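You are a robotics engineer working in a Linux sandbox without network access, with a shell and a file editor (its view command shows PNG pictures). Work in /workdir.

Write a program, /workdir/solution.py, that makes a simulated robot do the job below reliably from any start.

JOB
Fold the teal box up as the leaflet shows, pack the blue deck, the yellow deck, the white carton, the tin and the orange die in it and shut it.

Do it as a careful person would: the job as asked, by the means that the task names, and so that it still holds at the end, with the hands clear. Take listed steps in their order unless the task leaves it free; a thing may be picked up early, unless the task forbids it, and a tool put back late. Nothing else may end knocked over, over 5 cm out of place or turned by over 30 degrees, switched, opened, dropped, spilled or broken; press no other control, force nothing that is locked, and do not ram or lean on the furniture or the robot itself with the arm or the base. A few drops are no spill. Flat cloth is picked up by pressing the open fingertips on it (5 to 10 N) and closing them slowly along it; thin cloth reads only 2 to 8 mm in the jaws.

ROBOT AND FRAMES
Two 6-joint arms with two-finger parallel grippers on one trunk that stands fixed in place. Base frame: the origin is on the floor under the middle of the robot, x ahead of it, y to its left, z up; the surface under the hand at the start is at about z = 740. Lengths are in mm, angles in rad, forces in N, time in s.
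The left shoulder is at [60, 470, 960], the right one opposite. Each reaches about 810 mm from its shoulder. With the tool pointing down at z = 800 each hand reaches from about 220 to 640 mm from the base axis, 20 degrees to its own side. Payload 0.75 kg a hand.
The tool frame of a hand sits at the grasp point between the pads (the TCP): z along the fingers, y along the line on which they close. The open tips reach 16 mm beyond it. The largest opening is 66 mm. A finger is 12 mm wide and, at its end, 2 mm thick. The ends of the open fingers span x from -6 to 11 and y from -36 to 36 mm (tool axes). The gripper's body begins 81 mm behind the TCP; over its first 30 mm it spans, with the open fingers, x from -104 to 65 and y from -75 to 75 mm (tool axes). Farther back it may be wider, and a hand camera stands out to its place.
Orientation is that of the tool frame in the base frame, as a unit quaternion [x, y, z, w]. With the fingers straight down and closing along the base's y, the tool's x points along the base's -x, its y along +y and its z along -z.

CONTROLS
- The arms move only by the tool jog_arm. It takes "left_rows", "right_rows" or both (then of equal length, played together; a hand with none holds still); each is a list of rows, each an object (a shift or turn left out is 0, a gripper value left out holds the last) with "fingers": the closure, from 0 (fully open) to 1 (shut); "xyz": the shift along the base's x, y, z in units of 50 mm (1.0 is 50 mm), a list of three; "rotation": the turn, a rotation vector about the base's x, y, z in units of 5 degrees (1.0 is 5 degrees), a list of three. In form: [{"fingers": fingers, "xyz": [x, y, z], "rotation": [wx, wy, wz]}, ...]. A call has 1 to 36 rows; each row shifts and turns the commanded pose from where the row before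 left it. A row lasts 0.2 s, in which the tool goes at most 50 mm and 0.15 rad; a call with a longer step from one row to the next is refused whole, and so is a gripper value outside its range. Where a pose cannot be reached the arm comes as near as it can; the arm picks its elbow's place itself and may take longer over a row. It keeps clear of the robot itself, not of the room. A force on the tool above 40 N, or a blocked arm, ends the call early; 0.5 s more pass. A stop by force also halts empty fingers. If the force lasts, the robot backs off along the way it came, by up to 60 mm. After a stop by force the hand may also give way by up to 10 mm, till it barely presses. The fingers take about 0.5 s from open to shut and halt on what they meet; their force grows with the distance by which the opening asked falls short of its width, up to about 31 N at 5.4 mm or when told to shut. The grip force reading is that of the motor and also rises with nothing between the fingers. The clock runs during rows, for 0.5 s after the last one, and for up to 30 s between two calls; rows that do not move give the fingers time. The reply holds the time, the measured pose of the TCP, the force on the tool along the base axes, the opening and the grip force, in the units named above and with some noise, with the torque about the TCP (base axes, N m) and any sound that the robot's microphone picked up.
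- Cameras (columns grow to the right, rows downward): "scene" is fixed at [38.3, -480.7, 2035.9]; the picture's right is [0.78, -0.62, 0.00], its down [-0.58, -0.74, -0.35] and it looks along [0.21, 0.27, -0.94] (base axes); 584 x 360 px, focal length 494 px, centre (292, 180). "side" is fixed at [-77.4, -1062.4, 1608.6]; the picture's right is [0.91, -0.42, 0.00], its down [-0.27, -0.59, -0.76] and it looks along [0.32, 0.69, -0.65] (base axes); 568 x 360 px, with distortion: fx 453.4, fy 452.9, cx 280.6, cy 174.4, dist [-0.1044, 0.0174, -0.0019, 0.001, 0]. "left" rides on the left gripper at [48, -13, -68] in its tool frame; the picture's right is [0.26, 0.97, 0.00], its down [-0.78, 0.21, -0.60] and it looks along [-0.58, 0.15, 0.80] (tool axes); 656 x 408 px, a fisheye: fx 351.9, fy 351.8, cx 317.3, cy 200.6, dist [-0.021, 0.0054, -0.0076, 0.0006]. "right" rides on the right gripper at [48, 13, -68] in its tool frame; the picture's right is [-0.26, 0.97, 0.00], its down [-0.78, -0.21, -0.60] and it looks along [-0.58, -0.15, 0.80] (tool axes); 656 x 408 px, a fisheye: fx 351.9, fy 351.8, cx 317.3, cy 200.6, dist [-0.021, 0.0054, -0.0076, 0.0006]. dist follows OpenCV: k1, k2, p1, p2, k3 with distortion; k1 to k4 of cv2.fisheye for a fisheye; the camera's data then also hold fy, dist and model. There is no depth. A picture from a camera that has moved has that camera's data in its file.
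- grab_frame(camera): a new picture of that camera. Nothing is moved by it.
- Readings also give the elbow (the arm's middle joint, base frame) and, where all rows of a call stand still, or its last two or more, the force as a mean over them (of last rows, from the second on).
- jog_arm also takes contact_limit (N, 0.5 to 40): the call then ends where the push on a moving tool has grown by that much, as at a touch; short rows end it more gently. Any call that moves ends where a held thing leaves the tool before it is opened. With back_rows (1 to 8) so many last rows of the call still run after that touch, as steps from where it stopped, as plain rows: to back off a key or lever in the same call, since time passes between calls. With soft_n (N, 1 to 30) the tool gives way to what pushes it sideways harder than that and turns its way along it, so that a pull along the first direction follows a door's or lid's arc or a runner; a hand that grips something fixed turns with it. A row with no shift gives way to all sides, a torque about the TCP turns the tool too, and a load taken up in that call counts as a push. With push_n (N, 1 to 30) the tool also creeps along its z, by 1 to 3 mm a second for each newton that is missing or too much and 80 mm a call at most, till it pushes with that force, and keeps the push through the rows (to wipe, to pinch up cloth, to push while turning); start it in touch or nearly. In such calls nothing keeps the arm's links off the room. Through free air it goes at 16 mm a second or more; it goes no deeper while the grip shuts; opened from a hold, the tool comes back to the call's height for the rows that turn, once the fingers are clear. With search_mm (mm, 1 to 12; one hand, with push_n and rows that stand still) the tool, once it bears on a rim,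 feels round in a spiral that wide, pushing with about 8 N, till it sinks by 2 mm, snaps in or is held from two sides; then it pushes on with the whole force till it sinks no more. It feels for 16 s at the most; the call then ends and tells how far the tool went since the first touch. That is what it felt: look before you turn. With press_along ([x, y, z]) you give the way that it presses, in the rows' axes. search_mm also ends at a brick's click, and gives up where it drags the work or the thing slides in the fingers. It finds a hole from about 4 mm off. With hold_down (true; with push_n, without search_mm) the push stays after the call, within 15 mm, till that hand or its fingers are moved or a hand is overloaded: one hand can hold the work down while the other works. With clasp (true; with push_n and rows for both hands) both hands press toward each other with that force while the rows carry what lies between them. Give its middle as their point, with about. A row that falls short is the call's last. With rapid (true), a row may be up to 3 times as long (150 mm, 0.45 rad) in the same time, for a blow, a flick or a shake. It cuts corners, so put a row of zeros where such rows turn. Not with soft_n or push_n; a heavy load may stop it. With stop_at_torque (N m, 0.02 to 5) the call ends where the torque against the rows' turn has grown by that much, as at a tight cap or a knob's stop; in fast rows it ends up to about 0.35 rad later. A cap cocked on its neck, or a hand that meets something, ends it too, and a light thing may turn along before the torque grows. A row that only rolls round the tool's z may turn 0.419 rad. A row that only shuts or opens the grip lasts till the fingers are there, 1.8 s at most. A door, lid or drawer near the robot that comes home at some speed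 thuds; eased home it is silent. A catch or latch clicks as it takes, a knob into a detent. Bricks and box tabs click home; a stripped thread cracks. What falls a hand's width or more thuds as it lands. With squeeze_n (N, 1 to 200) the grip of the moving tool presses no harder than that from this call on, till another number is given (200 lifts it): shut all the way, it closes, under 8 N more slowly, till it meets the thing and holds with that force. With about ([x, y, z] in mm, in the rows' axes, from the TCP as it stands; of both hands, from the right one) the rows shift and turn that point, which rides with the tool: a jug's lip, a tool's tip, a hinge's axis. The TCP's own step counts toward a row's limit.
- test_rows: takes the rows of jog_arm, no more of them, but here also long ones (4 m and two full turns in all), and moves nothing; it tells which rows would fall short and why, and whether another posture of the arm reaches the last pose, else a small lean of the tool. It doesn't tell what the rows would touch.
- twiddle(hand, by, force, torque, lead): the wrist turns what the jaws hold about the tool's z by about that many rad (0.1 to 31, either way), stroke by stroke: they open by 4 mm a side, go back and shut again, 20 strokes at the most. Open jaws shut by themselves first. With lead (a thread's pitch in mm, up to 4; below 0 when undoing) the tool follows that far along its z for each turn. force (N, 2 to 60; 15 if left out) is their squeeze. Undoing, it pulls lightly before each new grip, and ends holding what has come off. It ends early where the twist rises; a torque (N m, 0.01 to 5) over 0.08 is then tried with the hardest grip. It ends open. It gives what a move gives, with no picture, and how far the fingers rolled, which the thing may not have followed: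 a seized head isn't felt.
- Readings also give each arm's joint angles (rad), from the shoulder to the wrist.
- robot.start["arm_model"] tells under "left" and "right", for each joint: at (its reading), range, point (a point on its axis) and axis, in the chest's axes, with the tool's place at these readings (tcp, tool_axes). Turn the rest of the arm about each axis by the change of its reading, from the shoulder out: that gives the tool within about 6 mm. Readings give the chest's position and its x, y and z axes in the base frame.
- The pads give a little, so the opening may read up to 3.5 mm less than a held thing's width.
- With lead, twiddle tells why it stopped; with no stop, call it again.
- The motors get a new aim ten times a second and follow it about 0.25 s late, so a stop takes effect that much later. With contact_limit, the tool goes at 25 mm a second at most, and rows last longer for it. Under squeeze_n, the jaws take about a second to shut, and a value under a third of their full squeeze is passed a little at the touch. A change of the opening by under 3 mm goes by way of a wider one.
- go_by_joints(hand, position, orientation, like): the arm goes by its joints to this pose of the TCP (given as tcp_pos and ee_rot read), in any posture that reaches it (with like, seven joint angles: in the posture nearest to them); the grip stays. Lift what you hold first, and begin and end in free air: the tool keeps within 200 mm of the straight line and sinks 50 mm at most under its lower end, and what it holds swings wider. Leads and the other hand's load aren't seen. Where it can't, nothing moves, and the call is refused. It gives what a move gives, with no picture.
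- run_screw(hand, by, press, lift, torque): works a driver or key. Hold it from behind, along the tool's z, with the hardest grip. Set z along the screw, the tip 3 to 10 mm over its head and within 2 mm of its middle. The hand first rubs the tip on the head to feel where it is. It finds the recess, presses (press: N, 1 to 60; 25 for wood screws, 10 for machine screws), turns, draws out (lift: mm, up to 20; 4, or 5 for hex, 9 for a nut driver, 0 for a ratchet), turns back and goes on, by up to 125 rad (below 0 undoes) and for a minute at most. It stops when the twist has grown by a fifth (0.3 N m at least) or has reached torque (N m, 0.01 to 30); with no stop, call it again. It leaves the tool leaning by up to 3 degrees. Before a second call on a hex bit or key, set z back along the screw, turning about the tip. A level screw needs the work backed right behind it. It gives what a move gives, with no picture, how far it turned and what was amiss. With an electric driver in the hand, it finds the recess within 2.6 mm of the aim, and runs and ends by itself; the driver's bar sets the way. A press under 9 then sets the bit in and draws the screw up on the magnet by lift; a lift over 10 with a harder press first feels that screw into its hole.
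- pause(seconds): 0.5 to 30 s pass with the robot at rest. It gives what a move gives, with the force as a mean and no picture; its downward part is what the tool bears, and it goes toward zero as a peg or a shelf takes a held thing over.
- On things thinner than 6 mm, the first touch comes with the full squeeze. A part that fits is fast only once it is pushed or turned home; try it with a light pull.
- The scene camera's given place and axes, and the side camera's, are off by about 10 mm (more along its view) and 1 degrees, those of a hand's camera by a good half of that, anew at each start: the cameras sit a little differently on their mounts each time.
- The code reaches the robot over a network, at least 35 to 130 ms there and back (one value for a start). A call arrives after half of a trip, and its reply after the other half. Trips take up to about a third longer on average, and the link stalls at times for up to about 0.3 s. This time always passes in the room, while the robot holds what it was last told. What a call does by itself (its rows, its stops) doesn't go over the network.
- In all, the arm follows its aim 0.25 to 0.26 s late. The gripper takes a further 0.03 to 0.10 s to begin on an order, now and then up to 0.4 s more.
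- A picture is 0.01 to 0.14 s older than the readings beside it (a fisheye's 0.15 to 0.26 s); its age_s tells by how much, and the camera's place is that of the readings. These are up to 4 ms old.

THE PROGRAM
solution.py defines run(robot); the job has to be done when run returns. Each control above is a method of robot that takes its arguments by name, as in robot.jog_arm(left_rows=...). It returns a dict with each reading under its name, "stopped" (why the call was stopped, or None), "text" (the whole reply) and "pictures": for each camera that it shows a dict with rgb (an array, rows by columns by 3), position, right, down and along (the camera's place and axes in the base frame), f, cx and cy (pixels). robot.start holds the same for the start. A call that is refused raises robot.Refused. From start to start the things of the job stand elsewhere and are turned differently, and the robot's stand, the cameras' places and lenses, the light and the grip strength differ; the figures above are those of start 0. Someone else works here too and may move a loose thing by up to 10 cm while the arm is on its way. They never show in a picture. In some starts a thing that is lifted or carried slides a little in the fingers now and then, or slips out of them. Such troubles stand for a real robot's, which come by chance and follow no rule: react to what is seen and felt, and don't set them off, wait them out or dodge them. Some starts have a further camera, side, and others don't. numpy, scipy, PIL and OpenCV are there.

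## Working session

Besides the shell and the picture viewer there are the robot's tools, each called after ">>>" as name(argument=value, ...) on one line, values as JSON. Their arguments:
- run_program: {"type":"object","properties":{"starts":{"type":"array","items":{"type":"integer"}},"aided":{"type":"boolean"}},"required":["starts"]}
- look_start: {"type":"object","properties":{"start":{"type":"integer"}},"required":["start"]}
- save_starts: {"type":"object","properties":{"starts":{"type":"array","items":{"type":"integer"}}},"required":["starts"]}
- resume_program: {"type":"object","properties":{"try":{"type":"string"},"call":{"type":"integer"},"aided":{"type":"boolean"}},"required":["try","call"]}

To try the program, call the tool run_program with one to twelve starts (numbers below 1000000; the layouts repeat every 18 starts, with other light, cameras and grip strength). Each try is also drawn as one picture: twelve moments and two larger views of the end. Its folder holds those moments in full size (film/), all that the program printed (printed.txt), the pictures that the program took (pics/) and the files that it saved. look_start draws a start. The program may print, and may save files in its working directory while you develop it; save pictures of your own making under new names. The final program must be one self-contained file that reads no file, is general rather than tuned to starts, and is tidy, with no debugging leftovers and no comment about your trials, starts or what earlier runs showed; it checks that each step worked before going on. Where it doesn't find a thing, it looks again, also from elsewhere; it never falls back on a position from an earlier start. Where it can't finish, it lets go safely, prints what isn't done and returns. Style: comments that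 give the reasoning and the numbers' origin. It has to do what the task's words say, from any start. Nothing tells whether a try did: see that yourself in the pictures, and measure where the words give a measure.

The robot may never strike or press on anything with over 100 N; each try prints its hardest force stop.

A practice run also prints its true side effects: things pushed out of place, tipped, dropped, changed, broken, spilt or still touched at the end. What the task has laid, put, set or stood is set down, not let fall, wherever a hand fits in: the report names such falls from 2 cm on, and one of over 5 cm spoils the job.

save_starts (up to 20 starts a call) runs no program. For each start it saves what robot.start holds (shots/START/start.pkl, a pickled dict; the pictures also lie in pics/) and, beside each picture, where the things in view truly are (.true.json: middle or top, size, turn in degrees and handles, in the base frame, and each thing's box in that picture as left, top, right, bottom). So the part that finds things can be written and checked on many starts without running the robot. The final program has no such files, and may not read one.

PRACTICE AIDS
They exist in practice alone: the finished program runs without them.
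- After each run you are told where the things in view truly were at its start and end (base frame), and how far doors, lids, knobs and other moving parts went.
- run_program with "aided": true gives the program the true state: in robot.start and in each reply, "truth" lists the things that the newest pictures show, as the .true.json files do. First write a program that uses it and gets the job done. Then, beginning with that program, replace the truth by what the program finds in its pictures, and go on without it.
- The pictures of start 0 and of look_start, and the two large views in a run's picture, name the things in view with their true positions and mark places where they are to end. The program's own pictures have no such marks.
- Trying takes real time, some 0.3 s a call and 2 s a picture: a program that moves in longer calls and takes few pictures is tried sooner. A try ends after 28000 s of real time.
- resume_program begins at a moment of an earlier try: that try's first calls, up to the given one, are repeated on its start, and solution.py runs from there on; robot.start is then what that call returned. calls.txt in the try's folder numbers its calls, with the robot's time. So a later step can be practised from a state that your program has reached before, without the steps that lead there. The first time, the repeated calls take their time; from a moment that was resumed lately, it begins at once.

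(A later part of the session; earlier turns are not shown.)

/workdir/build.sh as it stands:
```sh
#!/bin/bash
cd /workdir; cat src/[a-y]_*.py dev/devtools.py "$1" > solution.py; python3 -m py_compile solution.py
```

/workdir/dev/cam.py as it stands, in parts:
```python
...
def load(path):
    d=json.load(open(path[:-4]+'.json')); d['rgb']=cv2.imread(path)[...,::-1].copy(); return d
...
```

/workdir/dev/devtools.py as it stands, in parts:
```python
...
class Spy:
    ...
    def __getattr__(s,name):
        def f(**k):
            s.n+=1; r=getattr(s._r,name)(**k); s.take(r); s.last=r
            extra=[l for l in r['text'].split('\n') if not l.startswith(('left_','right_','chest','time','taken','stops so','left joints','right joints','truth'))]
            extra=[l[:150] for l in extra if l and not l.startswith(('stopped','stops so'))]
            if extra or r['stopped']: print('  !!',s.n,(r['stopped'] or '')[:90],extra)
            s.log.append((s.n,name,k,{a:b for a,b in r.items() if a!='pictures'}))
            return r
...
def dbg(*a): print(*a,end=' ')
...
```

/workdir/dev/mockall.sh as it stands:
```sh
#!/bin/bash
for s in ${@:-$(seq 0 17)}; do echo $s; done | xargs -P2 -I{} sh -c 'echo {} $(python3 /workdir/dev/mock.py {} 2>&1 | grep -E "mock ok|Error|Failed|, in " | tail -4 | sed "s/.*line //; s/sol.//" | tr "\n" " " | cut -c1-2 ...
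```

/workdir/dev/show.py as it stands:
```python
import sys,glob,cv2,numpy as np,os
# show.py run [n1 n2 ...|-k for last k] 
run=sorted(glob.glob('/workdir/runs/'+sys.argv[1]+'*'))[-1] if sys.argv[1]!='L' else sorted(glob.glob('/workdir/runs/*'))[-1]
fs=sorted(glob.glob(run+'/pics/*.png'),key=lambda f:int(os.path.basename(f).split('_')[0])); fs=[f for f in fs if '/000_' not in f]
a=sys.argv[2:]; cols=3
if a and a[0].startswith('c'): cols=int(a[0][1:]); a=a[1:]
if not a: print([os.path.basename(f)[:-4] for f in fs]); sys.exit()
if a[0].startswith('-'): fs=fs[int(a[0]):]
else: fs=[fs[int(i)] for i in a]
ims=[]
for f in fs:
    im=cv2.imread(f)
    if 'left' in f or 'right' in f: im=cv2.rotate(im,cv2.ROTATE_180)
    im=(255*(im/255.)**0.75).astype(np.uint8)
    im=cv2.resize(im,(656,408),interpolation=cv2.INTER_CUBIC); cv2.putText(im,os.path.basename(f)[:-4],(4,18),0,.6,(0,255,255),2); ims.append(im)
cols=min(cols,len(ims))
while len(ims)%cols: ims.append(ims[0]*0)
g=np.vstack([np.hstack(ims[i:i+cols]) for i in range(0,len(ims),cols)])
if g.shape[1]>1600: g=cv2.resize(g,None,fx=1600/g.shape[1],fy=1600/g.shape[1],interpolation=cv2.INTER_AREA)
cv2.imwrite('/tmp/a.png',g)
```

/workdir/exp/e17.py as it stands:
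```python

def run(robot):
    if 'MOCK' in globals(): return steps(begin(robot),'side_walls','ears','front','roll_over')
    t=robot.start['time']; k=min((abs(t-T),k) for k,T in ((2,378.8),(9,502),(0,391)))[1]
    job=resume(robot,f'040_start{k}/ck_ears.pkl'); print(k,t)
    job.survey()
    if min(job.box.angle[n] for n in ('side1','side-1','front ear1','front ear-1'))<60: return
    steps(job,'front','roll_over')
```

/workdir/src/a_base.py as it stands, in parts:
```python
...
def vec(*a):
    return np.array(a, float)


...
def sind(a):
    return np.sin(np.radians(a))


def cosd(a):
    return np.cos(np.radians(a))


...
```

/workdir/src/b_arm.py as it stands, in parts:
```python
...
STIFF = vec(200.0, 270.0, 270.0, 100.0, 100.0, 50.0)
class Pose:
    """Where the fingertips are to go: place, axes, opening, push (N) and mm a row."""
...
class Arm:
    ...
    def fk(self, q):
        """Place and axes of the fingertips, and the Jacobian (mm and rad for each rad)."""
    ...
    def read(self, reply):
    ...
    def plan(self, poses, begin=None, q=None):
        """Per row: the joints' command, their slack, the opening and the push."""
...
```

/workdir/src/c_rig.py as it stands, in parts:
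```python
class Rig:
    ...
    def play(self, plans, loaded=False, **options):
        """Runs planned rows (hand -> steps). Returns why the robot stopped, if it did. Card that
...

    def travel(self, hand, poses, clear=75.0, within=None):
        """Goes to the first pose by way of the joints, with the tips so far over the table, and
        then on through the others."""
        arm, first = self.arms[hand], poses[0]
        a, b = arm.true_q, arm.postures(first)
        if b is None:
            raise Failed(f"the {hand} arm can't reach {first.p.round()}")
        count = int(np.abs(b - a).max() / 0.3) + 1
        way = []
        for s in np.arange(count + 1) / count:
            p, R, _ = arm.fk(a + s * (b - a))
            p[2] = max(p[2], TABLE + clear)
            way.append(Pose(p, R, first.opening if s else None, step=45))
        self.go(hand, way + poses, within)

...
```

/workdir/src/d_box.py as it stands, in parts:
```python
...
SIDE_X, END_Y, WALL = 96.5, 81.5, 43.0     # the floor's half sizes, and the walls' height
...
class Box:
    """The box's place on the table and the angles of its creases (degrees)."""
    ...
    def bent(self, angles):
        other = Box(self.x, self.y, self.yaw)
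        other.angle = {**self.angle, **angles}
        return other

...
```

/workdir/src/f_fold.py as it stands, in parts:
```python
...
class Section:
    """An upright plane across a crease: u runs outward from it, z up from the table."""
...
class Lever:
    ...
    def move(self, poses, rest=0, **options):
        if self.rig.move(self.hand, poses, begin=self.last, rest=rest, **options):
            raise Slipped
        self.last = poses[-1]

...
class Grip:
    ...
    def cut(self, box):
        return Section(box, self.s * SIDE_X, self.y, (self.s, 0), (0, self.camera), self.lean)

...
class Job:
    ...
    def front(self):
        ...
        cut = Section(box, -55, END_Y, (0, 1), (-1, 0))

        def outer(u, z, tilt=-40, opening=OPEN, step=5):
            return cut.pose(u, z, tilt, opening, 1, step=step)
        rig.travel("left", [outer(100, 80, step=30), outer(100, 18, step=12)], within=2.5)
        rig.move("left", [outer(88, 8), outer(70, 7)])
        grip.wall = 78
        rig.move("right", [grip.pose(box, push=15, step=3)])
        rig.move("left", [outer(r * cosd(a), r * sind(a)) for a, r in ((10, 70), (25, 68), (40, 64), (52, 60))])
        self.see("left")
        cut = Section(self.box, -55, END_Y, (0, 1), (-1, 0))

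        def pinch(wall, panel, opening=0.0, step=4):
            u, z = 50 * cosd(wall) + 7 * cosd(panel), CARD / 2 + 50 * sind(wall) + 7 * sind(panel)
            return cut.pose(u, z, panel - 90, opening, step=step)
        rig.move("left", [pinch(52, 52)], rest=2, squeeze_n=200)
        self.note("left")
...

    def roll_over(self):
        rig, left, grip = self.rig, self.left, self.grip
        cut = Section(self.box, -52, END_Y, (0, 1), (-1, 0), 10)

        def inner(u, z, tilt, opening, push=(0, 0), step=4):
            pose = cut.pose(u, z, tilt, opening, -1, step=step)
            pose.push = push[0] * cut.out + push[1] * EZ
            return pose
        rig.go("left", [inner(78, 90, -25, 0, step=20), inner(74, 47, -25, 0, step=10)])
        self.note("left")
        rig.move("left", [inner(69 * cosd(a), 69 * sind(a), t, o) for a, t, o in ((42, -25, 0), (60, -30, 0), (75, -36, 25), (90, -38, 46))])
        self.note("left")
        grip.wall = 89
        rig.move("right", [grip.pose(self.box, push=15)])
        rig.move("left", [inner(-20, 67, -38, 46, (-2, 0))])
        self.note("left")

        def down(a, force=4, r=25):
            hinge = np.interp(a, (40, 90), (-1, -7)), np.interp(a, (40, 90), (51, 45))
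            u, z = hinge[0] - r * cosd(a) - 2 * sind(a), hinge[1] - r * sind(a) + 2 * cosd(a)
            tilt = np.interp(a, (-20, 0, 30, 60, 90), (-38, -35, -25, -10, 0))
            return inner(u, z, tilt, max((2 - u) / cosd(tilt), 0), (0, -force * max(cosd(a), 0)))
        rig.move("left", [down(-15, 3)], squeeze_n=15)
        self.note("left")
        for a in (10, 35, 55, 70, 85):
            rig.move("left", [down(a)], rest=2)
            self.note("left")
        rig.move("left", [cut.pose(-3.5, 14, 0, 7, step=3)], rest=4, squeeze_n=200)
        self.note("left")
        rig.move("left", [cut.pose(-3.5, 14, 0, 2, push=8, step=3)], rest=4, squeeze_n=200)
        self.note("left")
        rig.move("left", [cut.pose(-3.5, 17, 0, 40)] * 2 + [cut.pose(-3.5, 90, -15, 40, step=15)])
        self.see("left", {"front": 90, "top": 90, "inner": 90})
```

>>> resume_program(try="040_start2", call=135, aided=true)

```text
start 2: the program ran to its end; ended at 465 s after 53 calls; force stops 0; side effects: travel box right side is still touched; picture: runs/044_start2/film.png
truly, at the start (base frame, mm): teal box middle [419.0, -180.0, 741.0], turned 177.0 degrees; blue deck middle [484.0, 151.0, 758.0], turned -87.0 degrees; teal box inside top [418.0, -182.0, 743.0], turned 177.0 degrees; yellow deck middle [483.0, 55.0, 758.0], turned -94.0 degrees; white carton middle [383.0, 56.0, 762.0], turned -85.0 degrees; tin middle [384.0, 152.0, 761.0], turned -90.0 degrees; orange die middle [293.0, 104.0, 761.0], turned -76.0 degrees; red parts board middle [388.0, 104.0, 744.0], turned -90.0 degrees; teal box right side middle [301.0, -174.0, 741.0], turned to 0.0 degrees (shut 90.0, open 0.0); teal box inner wall middle [427.0, -28.0, 741.0], turned to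 0.0 degrees (shut 90.0, open 0.0); teal box right front ear middle [306.0, -69.0, 741.0], turned to -0.0 degrees (shut 90.0, open 0.0); teal box wall top middle [425.0, -52.0, 741.0], turned to -0.0 degrees (shut 90.0, open 0.0); teal box front wall middle [424.0, -77.0, 741.0], turned to -0.0 degrees (shut 90.0, open 0.0); teal box right back ear middle [295.0, -276.0, 741.0], turned to 0.0 degrees (shut 90.0, open 0.0); teal box back wall middle [413.0, -283.0, 741.0], turned to -0.0 degrees (shut 90.0, open 0.0); teal box left side middle [537.0, -187.0, 741.0], turned to 0.0 degrees (shut 90.0, open 0.0)
truly, at the end (base frame, mm): teal box middle [387.0, -117.0, 741.0], turned 179.0 degrees; blue deck middle [484.0, 155.0, 758.0], turned -87.0 degrees; teal box inside top [387.0, -119.0, 743.0], turned 179.0 degrees; yellow deck middle [484.0, 59.0, 758.0], turned -94.0 degrees; white carton middle [384.0, 58.0, 762.0], turned -85.0 degrees; tin middle [384.0, 154.0, 761.0], turned -90.0 degrees; orange die middle [294.0, 106.0, 761.0], turned -76.0 degrees; teal box right back ear middle [312.0, -202.0, 763.0], turned to 73.5 degrees (shut 90.0, open 0.0); teal box right side middle [290.0, -116.0, 763.0], turned to 89.4 degrees (shut 90.0, open 0.0); teal box inner wall middle [388.0, -16.0, 799.0], turned to 66.0 degrees (shut 90.0, open 0.0); teal box right front ear middle [318.0, -37.0, 763.0], turned to 86.6 degrees (shut 90.0, open 0.0); teal box wall top middle [388.0, -7.0, 778.0], turned to 3.8 degrees (shut 90.0, open 0.0); teal box front wall middle [388.0, -22.0, 759.0], turned to 51.7 degrees (shut 90.0, open 0.0); teal box back wall middle [385.0, -221.0, 742.0], turned to 0.2 degrees (shut 90.0, open 0.0); teal box left front ear middle [461.0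, -36.0, 767.0], turned to 80.9 degrees (shut 90.0, open 0.0); teal box right lid wing middle [275.0, -320.0, 742.0], turned to 0.5 degrees (shut 90.0, open 0.0)
truly, parts that move: teal box right side turns from 90 (shut) to 0 (open) degrees: 0 at the start, 0 to 89.8 on the way, 89.4 at the end; teal box inner wall turns from 90 (shut) to 0 (open) degrees: 0 at the start, -2.8 to 113.3 on the way, 66 at the end; teal box right front ear turns from 90 (shut) to 0 (open) degrees: -0 at the start, -0 to 102.8 on the way, 86.6 at the end; teal box wall top turns from 90 (shut) to 0 (open) degrees: -0 at the start, -1.3 to 15.7 on the way, 3.8 at the end; teal box front wall turns from 90 (shut) to 0 (open) degrees: -0 at the start, -0 to 91.1 on the way, 51.7 at the end; teal box right back ear turns from 90 (shut) to 0 (open) degrees: 0 at the start, 0 to 73.6 on the way, 73.5 at the end; teal box back wall turns from 90 (shut) to 0 (open) degrees: -0 at the start, -1.7 to 0.4 on the way, 0.2 at the end; teal box left side turns from 90 (shut) to 0 (open) degrees: 0 at the start, 0 to 80.9 on the way, 80.9 at the end
2 377.1
[137r -1,-42,148 o66 F1,2,-1 | 408,-186 -10 s-=81 fe-=79 be-=74 s+=81 be+=64 fe+=74]
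[144r -92,-47,43 o2 F0,0,-2 | 399,-230 -2 t7 s-=84]
[151l -49,99,67 o66 F-5,9,1 | 397,-239 -4 s-=79 I=6 T=8 F=40]
[153l -50,120,53 o2 F-1,6,11 | 397,-239 -4 I=-3 F=57 fe+=79]
[157l -47,125,47 o2 F3,1,0 | 389,-120 -1 I=3 T=4 F=45 fe+=74]
[159l -50,129,34 o2 F-2,4,5 | 389,-121 -1 I=46 T=16 F=21]
[161l -52,127,30 o2 F-1,5,3 | 388,-119 -1 I=69 F=17]
[163l -58,139,89 o24 F2,-5,-2 | 386,-117 -1 I=36 T=4 F=27]
== front 163
[165l -56,159,47 o0 F0,0,1 | 385,-117 -1]
[167l -48,103,55 o46 F-3,4,4 | 386,-117 -1 I=55 fe-=83 T=10 F=66 fe+=82]
[170l -47,83,54 o46 F-2,6,2 | 385,-118 -1 s-=89 fe-=89 F=81 fe+=87]
[172l -47,71,53 o34 F-1,5,7 | 385,-118 -1 F=88]
[174l -47,68,51 o33 F-5,12,17 | 386,-118 -1 I=59 fe-=103 F=91 fe+=92]
[176l -46,68,48 o29 F-6,12,18 | 386,-118 -1 I=71]
[178l -46,69,45 o26 F-5,11,15 | 386,-118 -1 I=83]
[180l -46,69,44 o24 F-6,13,17 | 386,-119 -1 I=92 fe-=98]
[182l -46,70,43 o23 F-5,11,17 | 386,-119 -2 I=98]
[184l -44,72,42 o17 F-6,14,22 | 387,-120 -2 I=108 fe-=95]
[186l -44,73,42 o14 F-6,14,31 | 388,-120 -2 I=113]
[188l -51,77,87 o40 F3,-6,-1 | 387,-117 -1 I=66 fe-=87 T=4 F=52 fe+=81]
== roll_over 188
```

```bash
cd /workdir; python3 - <<'E'
s=open('src/f_fold.py').read()
s=s.replace("((42, -25, 0), (60, -30, 0), (75, -36, 25), (90, -38, 46))","((42, -25, 0), (60, -30, 0), (75, -38, 28), (90, -44, 52))")
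s=s.replace("inner(-20, 67, -38, 46, (-2, 0))","inner(-20, 67, -46, 54, (-2, 0))")
s=s.replace("""            tilt = np.interp(a, (-20, 0, 30, 60, 90), (-38, -35, -25, -10, 0))
            return inner(u, z, tilt, max((2 - u) / cosd(tilt), 0), (0, -force * max(cosd(a), 0)))
        rig.move("left", [down(-15, 3)], squeeze_n=15)""","""            tilt = np.interp(a, (-15, 10, 35, 55, 90), (-46, -40, -28, -14, 0))
            wall = np.interp(a, (-15, 10), (9, 3))
            return inner(u, z, tilt, (wall - u) / cosd(tilt), (0, -force * max(cosd(a), 0)))
        rig.move("left", [down(-15, 3)], squeeze_n=15)""")
open('src/f_fold.py','w').write(s)
E
./build.sh exp/e17.py; dev/mockall.sh 2
```

```text
2 mock ok
```

>>> resume_program(try="040_start2", call=135, aided=true)

```text
start 2: the program ran to its end; ended at 467 s after 55 calls; force stops 0; side effects: travel box right side is still touched; picture: runs/045_start2/film.png
truly, at the start (base frame, mm): teal box middle [419.0, -180.0, 741.0], turned 177.0 degrees; blue deck middle [484.0, 151.0, 758.0], turned -87.0 degrees; teal box inside top [418.0, -182.0, 743.0], turned 177.0 degrees; yellow deck middle [483.0, 55.0, 758.0], turned -94.0 degrees; white carton middle [383.0, 56.0, 762.0], turned -85.0 degrees; tin middle [384.0, 152.0, 761.0], turned -90.0 degrees; orange die middle [293.0, 104.0, 761.0], turned -76.0 degrees; red parts board middle [388.0, 104.0, 744.0], turned -90.0 degrees; teal box right side middle [301.0, -174.0, 741.0], turned to 0.0 degrees (shut 90.0, open 0.0); teal box inner wall middle [427.0, -28.0, 741.0], turned to 0.0 degrees (shut 90.0, open 0.0); teal box right front ear middle [306.0, -69.0, 741.0], turned to -0.0 degrees (shut 90.0, open 0.0); teal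 box wall top middle [425.0, -52.0, 741.0], turned to -0.0 degrees (shut 90.0, open 0.0); teal box front wall middle [424.0, -77.0, 741.0], turned to -0.0 degrees (shut 90.0, open 0.0); teal box right back ear middle [295.0, -276.0, 741.0], turned to 0.0 degrees (shut 90.0, open 0.0); teal box back wall middle [413.0, -283.0, 741.0], turned to -0.0 degrees (shut 90.0, open 0.0); teal box left side middle [537.0, -187.0, 741.0], turned to 0.0 degrees (shut 90.0, open 0.0)
truly, at the end (base frame, mm): teal box middle [386.0, -116.0, 741.0], turned 178.0 degrees; blue deck middle [484.0, 155.0, 758.0], turned -87.0 degrees; teal box inside top [386.0, -118.0, 743.0], turned 178.0 degrees; yellow deck middle [484.0, 59.0, 758.0], turned -94.0 degrees; white carton middle [384.0, 58.0, 762.0], turned -85.0 degrees; tin middle [384.0, 154.0, 761.0], turned -90.0 degrees; orange die middle [294.0, 106.0, 761.0], turned -76.0 degrees; teal box right side middle [289.0, -114.0, 763.0], turned to 89.2 degrees (shut 90.0, open 0.0); teal box right back ear middle [310.0, -199.0, 763.0], turned to 73.5 degrees (shut 90.0, open 0.0); teal box inner wall middle [389.0, -16.0, 798.0], turned to 70.7 degrees (shut 90.0, open 0.0); teal box right front ear middle [318.0, -35.0, 763.0], turned to 86.5 degrees (shut 90.0, open 0.0); teal box wall top middle [389.0, -6.0, 778.0], turned to 1.2 degrees (shut 90.0, open 0.0); teal box front wall middle [389.0, -21.0, 759.0], turned to 51.9 degrees (shut 90.0, open 0.0); teal box back wall middle [383.0, -220.0, 742.0], turned to 0.2 degrees (shut 90.0, open 0.0); teal box left front ear middle [461.0, -36.0, 767.0], turned to 80.9 degrees (shut 90.0, open 0.0); teal box right lid wing middle [272.0, -317.0, 742.0], turned to 0.6 degrees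 (shut 90.0, open 0.0)
truly, parts that move: teal box right side turns from 90 (shut) to 0 (open) degrees: 0 at the start, 0 to 89.9 on the way, 89.2 at the end; teal box inner wall turns from 90 (shut) to 0 (open) degrees: 0 at the start, -2.4 to 124.5 on the way, 70.7 at the end; teal box right front ear turns from 90 (shut) to 0 (open) degrees: -0 at the start, -0 to 112.7 on the way, 86.5 at the end; teal box wall top turns from 90 (shut) to 0 (open) degrees: -0 at the start, -0.9 to 14.7 on the way, 1.2 at the end; teal box front wall turns from 90 (shut) to 0 (open) degrees: -0 at the start, -0 to 91.6 on the way, 51.9 at the end; teal box right back ear turns from 90 (shut) to 0 (open) degrees: 0 at the start, 0 to 73.6 on the way, 73.5 at the end; teal box back wall turns from 90 (shut) to 0 (open) degrees: -0 at the start, -1.5 to 0.3 on the way, 0.2 at the end; teal box left side turns from 90 (shut) to 0 (open) degrees: 0 at the start, 0 to 80.9 on the way, 80.9 at the end
2 377.1
[137r -1,-42,148 o66 F1,2,-1 | 408,-186 -10 s-=81 fe-=79 be-=74 s+=81 be+=64 fe+=74]
[145r -92,-44,43 o2 F1,1,-3 | 398,-227 -1 t7]
[153l -48,101,67 o66 F-4,9,1 | 399,-234 -4 s-=78 I=6 T=8 F=41]
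[155l -52,119,51 o2 F-2,7,9 | 399,-234 -4 I=-2 F=56 fe+=78]
[159l -50,125,46 o2 F2,-1,0 | 387,-118 -1 I=2 T=3 F=47 fe+=74]
[161l -51,129,34 o2 F-2,5,6 | 386,-117 -1 I=45 T=15 F=24]
[163l -52,127,30 o2 F-2,5,4 | 386,-117 -1 I=70 T=12 F=19]
[165l -59,138,91 o24 F2,-5,-1 | 384,-115 0 I=37 F=27]
== front 165
[167l -53,157,47 o0 F0,0,1 | 384,-115 0]
[169l -50,105,50 o52 F0,1,3 | 384,-116 -1 I=57 fe-=83 T=7 F=64 fe+=81]
[172l -48,83,48 o54 F-1,5,3 | 384,-116 -2 s-=89 fe-=89 F=80 fe+=86]
[174l -49,78,42 o49 F-1,4,5 | 384,-116 -2 I=72 T=10]
[176l -48,72,40 o40 F-3,5,8 | 385,-116 -1 I=82 fe+=93]
[178l -48,70,41 o34 F-2,4,10 | 385,-116 -1 I=86 T=7 F=88 fe+=100]
[180l -48,69,43 o28 F-2,7,13 | 385,-116 -1 I=89 fe-=107 F=91 fe+=105]
[182l -47,70,44 o24 F-4,8,15 | 385,-116 -2 fe-=112]
[184l -47,70,43 o23 F-3,8,15 | 385,-116 -2 I=96]
[186l -46,73,42 o16 F-8,16,22 | 385,-116 -2 I=110 fe-=102 T=4 fe+=99]
[188l -46,76,42 o11 F-5,11,33 | 386,-117 -2 I=124 fe-=94 fe+=93]
[190l -53,77,87 o40 F3,-5,0 | 386,-116 -2 I=71 fe-=86 F=52 fe+=81]
== roll_over 190
```

```bash
cd /workdir; cat > dev/ang.py <<'E'
import pickle,sys,glob,numpy as np
run=sorted(glob.glob('/workdir/runs/'+sys.argv[1]+'*'))[-1]
log,views=pickle.load(open(run+'/log.pkl','rb'))
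SH={'front wall':'F','wall top':'T','inner wall':'I','back wall':'B','lid':'L','lid flap':'P','left side':'s+','right side':'s-','left front ear':'fe+','right front ear':'fe-','left back ear':'be+','right back ear':'be-','left lid wing':'w+','right lid wing':'w-'}
want=sys.argv[3:]
for n,cam,pos,R,q,op,box,T in views:
    if n<int(sys.argv[2]): continue
    print(n,*['%s=%.1f(z%.0f)'%(k,T['teal box '+m]['now'],T['teal box '+m]['centre'][2]-740) for m,k in SH.items() if 'teal box '+m in T and k in want])
E
python3 dev/ang.py 045 165 F T I s+ s- fe+ fe-; python3 dev/show.py 045 -9; python3 - <<'E'
import pickle
log,views=pickle.load(open('/workdir/runs/045_start2/log.pkl','rb'))
print(views[-4][-1]['teal box left front ear'])
E
```

```text
165 F=27.1(z11) T=1.4(z23) I=36.6(z43) s-=78.3(z23) fe-=78.6(z28)
167 F=27.1(z11) T=1.4(z23) I=36.6(z43) s-=78.3(z23) fe+=74.2(z29) fe-=78.6(z28)
169 F=64.5(z21) T=7.2(z44) I=57.3(z63) s-=78.3(z23) fe+=81.0(z29) fe-=82.6(z28)
172 F=80.5(z23) T=7.8(z48) I=57.3(z63) s-=89.2(z23) fe+=86.5(z29) fe-=88.9(z23)
174 F=79.4(z23) T=10.4(z47) I=72.4(z57) s-=89.2(z23) fe+=86.1(z29) fe-=88.8(z23)
176 F=82.4(z23) T=10.2(z48) I=81.8(z53) s-=89.2(z23) fe+=93.2(z29) fe-=89.0(z23)
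178 F=87.8(z23) T=7.3(z48) I=86.4(z51) s-=89.2(z23) fe+=100.2(z29) fe-=89.4(z23)
180 F=91.3(z23) T=7.1(z48) I=88.7(z49) s-=88.8(z23) fe+=105.0(z28) fe-=107.0(z23)
182 F=91.5(z23) T=7.5(z48) I=91.4(z47) s-=88.8(z23) fe+=104.8(z27) fe-=112.4(z23)
184 F=91.6(z23) T=7.7(z48) I=95.6(z46) s-=88.9(z23) fe+=104.3(z26) fe-=111.9(z23)
186 F=91.2(z23) T=4.4(z48) I=110.3(z42) s-=89.1(z23) fe+=99.4(z25) fe-=102.3(z23)
188 F=90.8(z23) T=5.3(z48) I=124.5(z37) s-=89.2(z23) fe+=92.8(z25) fe-=94.5(z23)
190 F=51.9(z19) T=1.2(z38) I=70.7(z58) s-=89.2(z23) fe+=80.9(z27) fe-=86.5(z23)
{'name': 'teal box left front ear', 'centre': [460.0, -47.0, 766.0], 'handles': [[439.0, -51.0, 760.0]], 'moves': 'turns', 'axis': [0.13, 0.0, 0.99], 'pivot': [487.0, -40.0, 764.0], 'now': 104.3, 'shut_open': [90.0, 0.0]}
```

View /tmp/a.png

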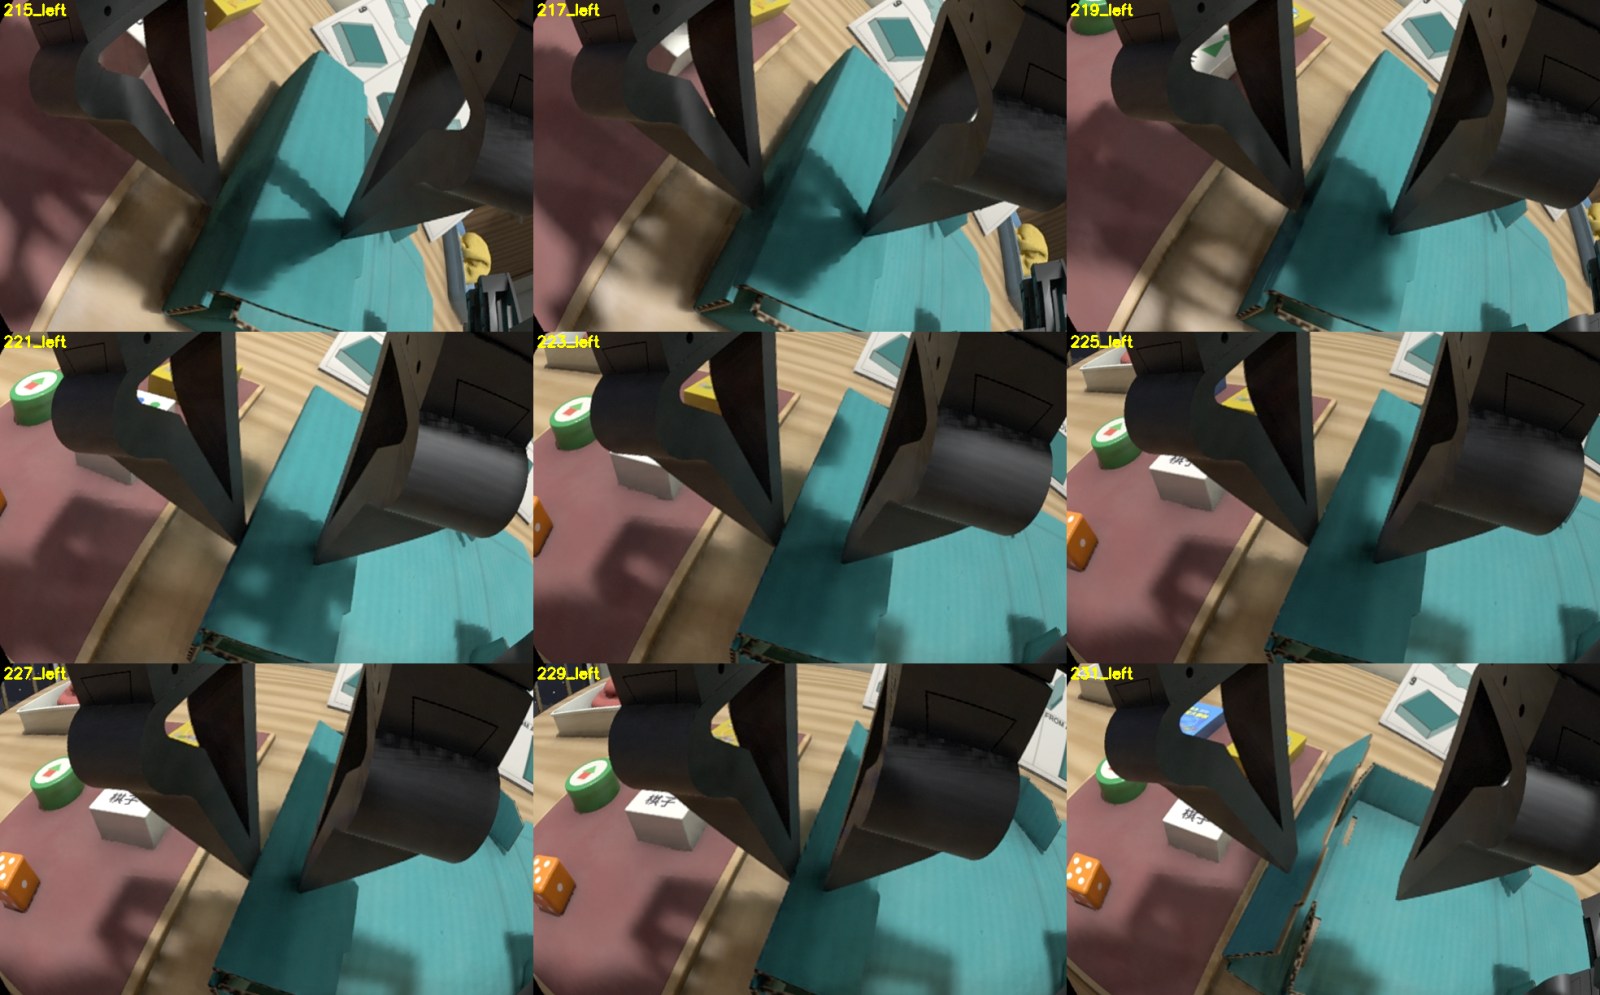

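```bash
cd /workdir; python3 - <<'E'
s=open('src/c_rig.py').read()
s=s.replace('''    def travel(self''','''    def insist(self, hand, pose, within=2.5, limit=25.0):
        """Goes to a pose against a resistance: the soft arm pushes harder till it is there.
        Returns the push that it took."""
        arm, begin = self.arms[hand], None
        for _ in range(4):
            self.move(hand, [pose], begin)
            miss, J = pose.p - arm.p, arm.fk(arm.true_q)[2][:3]
            if np.linalg.norm(miss) < within or np.linalg.norm(pose.push) > limit - 0.1:
                break
            push = pose.push + np.linalg.solve((J / STIFF) @ J.T / 1000 + 0.2 * np.eye(3), miss)
            begin, pose = pose, Pose(pose.p, pose.R, pose.opening, push * min(1, limit / np.linalg.norm(push)))
        return arm.push

    def travel(self''')
open('src/c_rig.py','w').write(s)
s=open('src/f_fold.py').read()
a=s.index("        def down(a, force=4, r=25):"); b=s.index("        rig.move(\"left\", [cut.pose(-3.5, 17, 0, 40)] * 2")
s=s[:a]+'''        rig.move("left", [inner(-27, 56, -45, 51, (0, -5))], squeeze_n=25)
        self.note("left")
        push = vec(0, 0, -11)
        for u, z, tilt in ((-28, 42, -33), (-26, 30, -14), (-22, 18, -3), (-12, 15, 0), (-7.5, 14, 0)):
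            pose = inner(u, z, tilt, (2.5 - u) / cosd(tilt))
            pose.push = push
            push = rig.insist("left", pose)
            dbg(push)
            self.note("left")
        rig.move("left", [cut.pose(-3.5, 14, 0, 0, step=3)], rest=4, squeeze_n=200)
        self.note("left")
'''+s[b:]
open('src/f_fold.py','w').write(s)
E
./build.sh exp/e17.py; dev/mockall.sh 2
```

```text
2 mock ok
```

>>> resume_program(try="040_start2", call=135, aided=true)

```text
start 2: the program ran to its end; ended at 474 s after 66 calls; force stops 0; side effects: travel box right side is still touched; picture: runs/046_start2/film.png
truly, at the start (base frame, mm): teal box middle [419.0, -180.0, 741.0], turned 177.0 degrees; blue deck middle [484.0, 151.0, 758.0], turned -87.0 degrees; teal box inside top [418.0, -182.0, 743.0], turned 177.0 degrees; yellow deck middle [483.0, 55.0, 758.0], turned -94.0 degrees; white carton middle [383.0, 56.0, 762.0], turned -85.0 degrees; tin middle [384.0, 152.0, 761.0], turned -90.0 degrees; orange die middle [293.0, 104.0, 761.0], turned -76.0 degrees; red parts board middle [388.0, 104.0, 744.0], turned -90.0 degrees; teal box right side middle [301.0, -174.0, 741.0], turned to 0.0 degrees (shut 90.0, open 0.0); teal box inner wall middle [427.0, -28.0, 741.0], turned to 0.0 degrees (shut 90.0, open 0.0); teal box right front ear middle [306.0, -69.0, 741.0], turned to -0.0 degrees (shut 90.0, open 0.0); teal box wall top middle [425.0, -52.0, 741.0], turned to -0.0 degrees (shut 90.0, open 0.0); teal box front wall middle [424.0, -77.0, 741.0], turned to -0.0 degrees (shut 90.0, open 0.0); teal box right back ear middle [295.0, -276.0, 741.0], turned to 0.0 degrees (shut 90.0, open 0.0); teal box back wall middle [413.0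, -283.0, 741.0], turned to -0.0 degrees (shut 90.0, open 0.0); teal box left side middle [537.0, -187.0, 741.0], turned to 0.0 degrees (shut 90.0, open 0.0)
truly, at the end (base frame, mm): teal box middle [384.0, -114.0, 741.0], turned 179.0 degrees; blue deck middle [484.0, 155.0, 758.0], turned -87.0 degrees; teal box inside top [384.0, -116.0, 743.0], turned 179.0 degrees; yellow deck middle [484.0, 59.0, 758.0], turned -94.0 degrees; white carton middle [384.0, 58.0, 762.0], turned -85.0 degrees; tin middle [384.0, 154.0, 761.0], turned -90.0 degrees; orange die middle [294.0, 106.0, 761.0], turned -76.0 degrees; teal box right side middle [287.0, -113.0, 763.0], turned to 88.6 degrees (shut 90.0, open 0.0); teal box right back ear middle [309.0, -198.0, 763.0], turned to 73.5 degrees (shut 90.0, open 0.0); teal box inner wall middle [385.0, -24.0, 791.0], turned to 75.8 degrees (shut 90.0, open 0.0); teal box right front ear middle [315.0, -33.0, 764.0], turned to 86.0 degrees (shut 90.0, open 0.0); teal box wall top middle [386.0, -6.0, 779.0], turned to 26.3 degrees (shut 90.0, open 0.0); teal box front wall middle [385.0, -19.0, 759.0], turned to 51.8 degrees (shut 90.0, open 0.0); teal box back wall middle [382.0, -218.0, 742.0], turned to 0.1 degrees (shut 90.0, open 0.0); teal box left front ear middle [458.0, -33.0, 767.0], turned to 80.9 degrees (shut 90.0, open 0.0); teal box right lid wing middle [272.0, -317.0, 742.0], turned to 0.5 degrees (shut 90.0, open 0.0)
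truly, parts that move: teal box right side turns from 90 (shut) to 0 (open) degrees: 0 at the start, 0 to 89.9 on the way, 88.6 at the end; teal box inner wall turns from 90 (shut) to 0 (open) degrees: 0 at the start, -4.1 to 129.1 on the way, 75.8 at the end; teal box right front ear turns from 90 (shut) to 0 (open) degrees: -0 at the start, -0 to 90 on the way, 86 at the end; teal box wall top turns from 90 (shut) to 0 (open) degrees: -0 at the start, -2.6 to 56.4 on the way, 26.3 at the end; teal box front wall turns from 90 (shut) to 0 (open) degrees: -0 at the start, -0 to 90.7 on the way, 51.8 at the end; teal box right back ear turns from 90 (shut) to 0 (open) degrees: 0 at the start, 0 to 73.6 on the way, 73.5 at the end; teal box back wall turns from 90 (shut) to 0 (open) degrees: -0 at the start, -1.6 to 0.9 on the way, 0.1 at the end; teal box left side turns from 90 (shut) to 0 (open) degrees: 0 at the start, 0 to 80.9 on the way, 80.9 at the end
2 377.1
[137r -2,-41,148 o66 F2,3,-1 | 408,-186 -10 s-=81 fe-=79 be-=74 s+=81 be+=64 fe+=74]
[145r -92,-43,44 o2 F2,1,-3 | 398,-226 -1 t7]
[154l -49,100,67 o66 F-4,9,0 | 397,-235 -4 I=6 T=8 F=40]
[156l -52,118,52 o2 F-4,7,8 | 397,-235 -4 I=-4 T=-3 F=59 fe+=79]
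[160l -48,124,47 o2 F2,0,-1 | 387,-119 -2 I=2 T=3 F=48 fe+=74]
[162l -52,130,32 o2 F-1,6,6 | 387,-119 -2 I=46 T=16 F=21]
[164l -52,127,27 o2 F0,5,4 | 387,-119 -2 I=72 F=15]
[166l -62,137,88 o24 F2,-4,0 | 383,-115 -1 I=38 T=4 F=28]
== front 166
[168l -56,157,43 o0 F-1,1,1 | 383,-114 -1]
[170l -51,105,52 o52 F-1,1,4 | 383,-115 -1 I=60 fe-=82 T=10 F=62 fe+=80]
[173l -48,84,51 o54 F-1,3,3 | 383,-115 -1 s-=88 fe-=88 F=75 fe+=85]
[175l -48,76,38 o52 F0,2,7 | 383,-115 -1 I=81 T=13]
[ -4.2  -2.2 -17.1] [180l -48,69,36 o39 F2,2,18 | 383,-115 -1 I=93 T=8 F=86 fe+=100]
[-1.9  7.   5.9] [185l -58,70,21 o30 F0,-4,0 | 383,-115 -1 I=125 T=11 F=89 fe+=89]
[ 6.9 -1.8 -9.7] [190l -52,71,22 o26 F-5,7,9 | 384,-116 -2 I=128]
[  7.8  -0.2 -16.7] [195l -51,75,17 o16 F-2,2,12 | 385,-117 -2 I=125 T=38]
[  7.8  -0.2 -16.7] [197l -51,77,14 o12 F0,-3,3 | 385,-116 -2 T=48]
[199l -53,80,16 o8 F-2,7,-6 | 384,-114 -1 I=122 T=56]
[201l -54,78,91 o40 F2,-5,-1 | 384,-114 -1 I=76 T=26 F=52 fe+=81]
== roll_over 201
```

```bash
cd /workdir; cp src/f_fold.py dev/f_fold_v3.py; python3 - <<'E'
s=open('src/f_fold.py').read()
a=s.index("        rig.move(\"left\", [outer(r * cosd(a), r * sind(a)) for a, r in"); b=s.index("    def roll_over")
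s=s[:a]+'''        rig.move("left", [outer(70 * cosd(a), 70 * sind(a)) for a in (10, 25, 40, 55, 70)])
        self.note("left")
        before, box = box, Box(388, min(self.board_edge - 122, -100), 0).bent(box.angle)
        cut = Section(box, -55, END_Y, (0, 1), (-1, 0), 10)
        rig.move("right", [grip.pose(before, push=4)])
        rig.play({"left": left.plan([outer(8, 72, opening=40, step=6)]), "right": self.right.plan([grip.pose(box, push=4, step=6)])})
        grip.wall = 89
        rig.move("right", [grip.pose(box, push=20)])
        self.box = box
        self.see("left")
        cut = Section(self.box, -55, END_Y, (0, 1), (-1, 0), 10)
        rig.move("left", [outer(-3.5 - 30 * sind(a), 47 + 30 * cosd(a), -40 + a / 9, 32, 3) for a in (0, 20, 40, 60, 80, 90)], rest=8)
        self.note("left")
        rig.move("left", [outer(-20, 75, -32, 32), outer(35, 105, -30, 20, 15)])
        self.see("left")
        self.grip = grip

'''+s[b:]
s=s.replace("""inner(78, 90, -25, 0, step=20), inner(74, 47, -25, 0, step=10)""","""inner(70, 95, -25, 0, step=20), inner(65, 52, -25, 0, step=10)""")
s=s.replace("((42, -25, 0), (60, -30, 0), (75, -38, 28), (90, -44, 52))","((50, -25, 0), (62, -30, 0), (75, -38, 28), (90, -44, 52))")
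s=s.replace("""        grip.wall = 89
        rig.move("right", [grip.pose(self.box, push=15)])
        rig.move("left", [inner(-20, 67, -46, 54, (-2, 0))])""","""        rig.move("left", [inner(-20, 65, -46, 54, (-2, 0))])""")
s=s.replace("inner(-27, 56, -45, 51, (0, -5))","inner(-31, 53, -42, 51, (0, -5))")
s=s.replace("((-28, 42, -33), (-26, 30, -14), (-22, 18, -3), (-12, 15, 0), (-7.5, 14, 0))","((-33, 38, -24), (-29, 26, -10), (-22, 17, -2), (-12, 14, 0), (-7.5, 14, 0))")
open('src/f_fold.py','w').write(s)
s=open('dev/devtools.py').read()
s=s.replace("if not l.startswith(('left_','right_','chest','time','taken','stops so','left joints','right joints','truth'))]","if not l.startswith(('left_','right_','chest','time','taken','stops so','left joints','right joints','truth'))]")
open('dev/devtools.py','w').write(s)
E
./build.sh exp/e17.py; dev/mockall.sh 2
```

```text
2 mock ok
```

>>> resume_program(try="040_start2", call=135, aided=true)

```text
start 2: the program ran to its end; ended at 474 s after 62 calls; force stops 0; side effects: travel box right side is still touched; picture: runs/047_start2/film.png
truly, at the start (base frame, mm): teal box middle [419.0, -180.0, 741.0], turned 177.0 degrees; blue deck middle [484.0, 151.0, 758.0], turned -87.0 degrees; teal box inside top [418.0, -182.0, 743.0], turned 177.0 degrees; yellow deck middle [483.0, 55.0, 758.0], turned -94.0 degrees; white carton middle [383.0, 56.0, 762.0], turned -85.0 degrees; tin middle [384.0, 152.0, 761.0], turned -90.0 degrees; orange die middle [293.0, 104.0, 761.0], turned -76.0 degrees; red parts board middle [388.0, 104.0, 744.0], turned -90.0 degrees; teal box right side middle [301.0, -174.0, 741.0], turned to 0.0 degrees (shut 90.0, open 0.0); teal box inner wall middle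 [427.0, -28.0, 741.0], turned to 0.0 degrees (shut 90.0, open 0.0); teal box right front ear middle [306.0, -69.0, 741.0], turned to -0.0 degrees (shut 90.0, open 0.0); teal box wall top middle [425.0, -52.0, 741.0], turned to -0.0 degrees (shut 90.0, open 0.0); teal box front wall middle [424.0, -77.0, 741.0], turned to -0.0 degrees (shut 90.0, open 0.0); teal box right back ear middle [295.0, -276.0, 741.0], turned to 0.0 degrees (shut 90.0, open 0.0); teal box back wall middle [413.0, -283.0, 741.0], turned to -0.0 degrees (shut 90.0, open 0.0); teal box left side middle [537.0, -187.0, 741.0], turned to 0.0 degrees (shut 90.0, open 0.0)
truly, at the end (base frame, mm): teal box middle [387.0, -116.0, 742.0], turned 179.0 degrees; blue deck middle [484.0, 155.0, 758.0], turned -87.0 degrees; teal box inside top [387.0, -118.0, 743.0], turned 179.0 degrees; yellow deck middle [484.0, 59.0, 758.0], turned -94.0 degrees; white carton middle [384.0, 58.0, 762.0], turned -85.0 degrees; tin middle [384.0, 154.0, 761.0], turned -90.0 degrees; orange die middle [294.0, 106.0, 761.0], turned -76.0 degrees; teal box right back ear middle [312.0, -200.0, 763.0], turned to 73.5 degrees (shut 90.0, open 0.0); teal box right side middle [290.0, -115.0, 763.0], turned to 89.1 degrees (shut 90.0, open 0.0); teal box inner wall middle [388.0, -27.0, 794.0], turned to 35.7 degrees (shut 90.0, open 0.0); teal box right front ear middle [318.0, -35.0, 763.0], turned to 86.4 degrees (shut 90.0, open 0.0); teal box wall top middle [388.0, -9.0, 779.0], turned to 56.6 degrees (shut 90.0, open 0.0); teal box front wall middle [388.0, -21.0, 758.0], turned to 51.6 degrees (shut 90.0, open 0.0); teal box back wall middle [385.0, -219.0, 742.0], turned to -0.2 degrees (shut 90.0, open 0.0);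 teal box left front ear middle [461.0, -35.0, 767.0], turned to 80.8 degrees (shut 90.0, open 0.0); teal box right lid wing middle [275.0, -319.0, 742.0], turned to 0.1 degrees (shut 90.0, open 0.0)
truly, parts that move: teal box right side turns from 90 (shut) to 0 (open) degrees: 0 at the start, 0 to 90 on the way, 89.1 at the end; teal box inner wall turns from 90 (shut) to 0 (open) degrees: 0 at the start, 0 to 64.3 on the way, 35.7 at the end; teal box right front ear turns from 90 (shut) to 0 (open) degrees: -0 at the start, -0 to 105.4 on the way, 86.4 at the end; teal box wall top turns from 90 (shut) to 0 (open) degrees: -0 at the start, -0 to 97.7 on the way, 56.6 at the end; teal box front wall turns from 90 (shut) to 0 (open) degrees: -0 at the start, -0 to 91.3 on the way, 51.6 at the end; teal box right back ear turns from 90 (shut) to 0 (open) degrees: 0 at the start, 0 to 73.6 on the way, 73.5 at the end; teal box back wall turns from 90 (shut) to 0 (open) degrees: -0 at the start, -1.6 to 0.3 on the way, -0.2 at the end; teal box left side turns from 90 (shut) to 0 (open) degrees: 0 at the start, 0 to 80.9 on the way, 80.9 at the end
2 377.1
[137r -1,-42,148 o66 F1,2,-1 | 408,-186 -10 s-=81 fe-=79 be-=74 s+=81 be+=64 fe+=74]
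[144r -94,-47,42 o2 F0,0,-2 | 396,-230 -2 t6 s-=84]
[151l -54,85,86 o66 F-4,9,0 | 394,-239 -4 s-=79 I=7 T=8 F=58 fe+=80]
[155l -52,81,81 o40 F2,-1,-2 | 386,-120 -3 s-=89 I=4 fe-=89 T=5 F=77 fe+=86]
[157l -52,37,61 o32 F-4,7,5 | 386,-120 -3 I=12 fe-=105 T=62 F=91 fe+=102]
[159l -60,111,108 o20 F2,-4,-2 | 387,-120 -3 fe-=86 T=31 F=51]
== front 159
[161l -55,150,51 o0 F-2,1,2 | 387,-120 -3 fe+=80]
[163l -50,105,51 o52 F1,-1,2 | 387,-120 -2 I=2 T=38 F=73 fe+=86]
[165l -49,85,46 o53 F-3,4,3 | 387,-120 -2 fe-=90 F=89 fe+=94]
[167l -49,76,36 o52 F-3,5,6 | 387,-120 -2 I=11 T=62 fe+=99]
[-3.4 -4.9 -6.9] [172l -54,66,29 o39 F1,3,4 | 387,-120 -2 I=8 T=96 fe+=90]
  !! 173 stopped in row 5 (left hand): the held thing left the tool; the commanded pose is now the  []
[-0.4  1.9  1.3] [178l -55,67,20 o33 F0,-1,1 | 389,-120 -2 I=34]
[ 1.2  1.8 -5. ] [183l -52,70,20 o25 F0,-1,8 | 390,-121 -2 I=48]
[  0.1   6.  -10.1] [188l -51,74,19 o18 F0,-3,14 | 390,-121 -3 I=61]
[  0.8  11.4 -14.9] [193l -53,75,19 o18 F4,-13,17 | 388,-120 -3 I=64]
[195l -53,76,19 o17 F-1,-1,4 | 388,-119 -3]
[197l -53,83,86 o40 F3,-6,0 | 387,-116 -1 I=36 fe-=86 T=57 F=52 fe+=81]
== roll_over 197
```

```bash
cd /workdir; python3 - <<'E'
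s=open('src/f_fold.py').read()
a=s.index("        rig.move(\"left\", [inner(-31, 53, -42, 51"); b=s.index("        rig.move(\"left\", [cut.pose(-3.5, 17, 0, 40)] * 2")
s=s[:a]+'''        rig.move("left", [inner(-35, 55, -42, 56, (0, -5))], squeeze_n=25)
        self.note("left")
        for a, tilt, push in ((15, -24, 7), (40, -10, 4), (60, -2, 1)):
            u, z = -7 - 31 * cosd(a) - 2 * sind(a), 44 - 31 * sind(a) + 2 * cosd(a)
            dbg(rig.insist("left", inner(u, z, tilt, (2.5 - u) / cosd(tilt), (0, -push)), 4))
            self.note("left")
        rig.move("left", [inner(-17, 15, 0, 19, (0, 2), 2)], squeeze_n=200)
        self.note("left")
        rig.move("left", [inner(-8, 17, 0, 9, (0, 4), 1.5)], rest=2)
        self.note("left")
        rig.move("left", [inner(-7, 15, 0, 6, (0, 0), 1.5)], rest=2)
        self.note("left")
        rig.move("left", [inner(-8, 13, 0, 8, (0, -6), 1.5)], rest=2)
        self.note("left")
'''+s[b:]
s=s.replace("inner(-20, 65, -46, 54, (-2, 0))","inner(-24, 69, -46, 60, (-2, 0))")
s=s.replace("inner(69 * cosd(a), 69 * sind(a), t, o)","inner(73 * cosd(a), 73 * sind(a), t, o)").replace("(90, -44, 52))","(90, -44, 56))")
open('src/f_fold.py','w').write(s)
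E
./build.sh exp/e17.py; dev/mockall.sh 2
```

```text
2 mock ok
```

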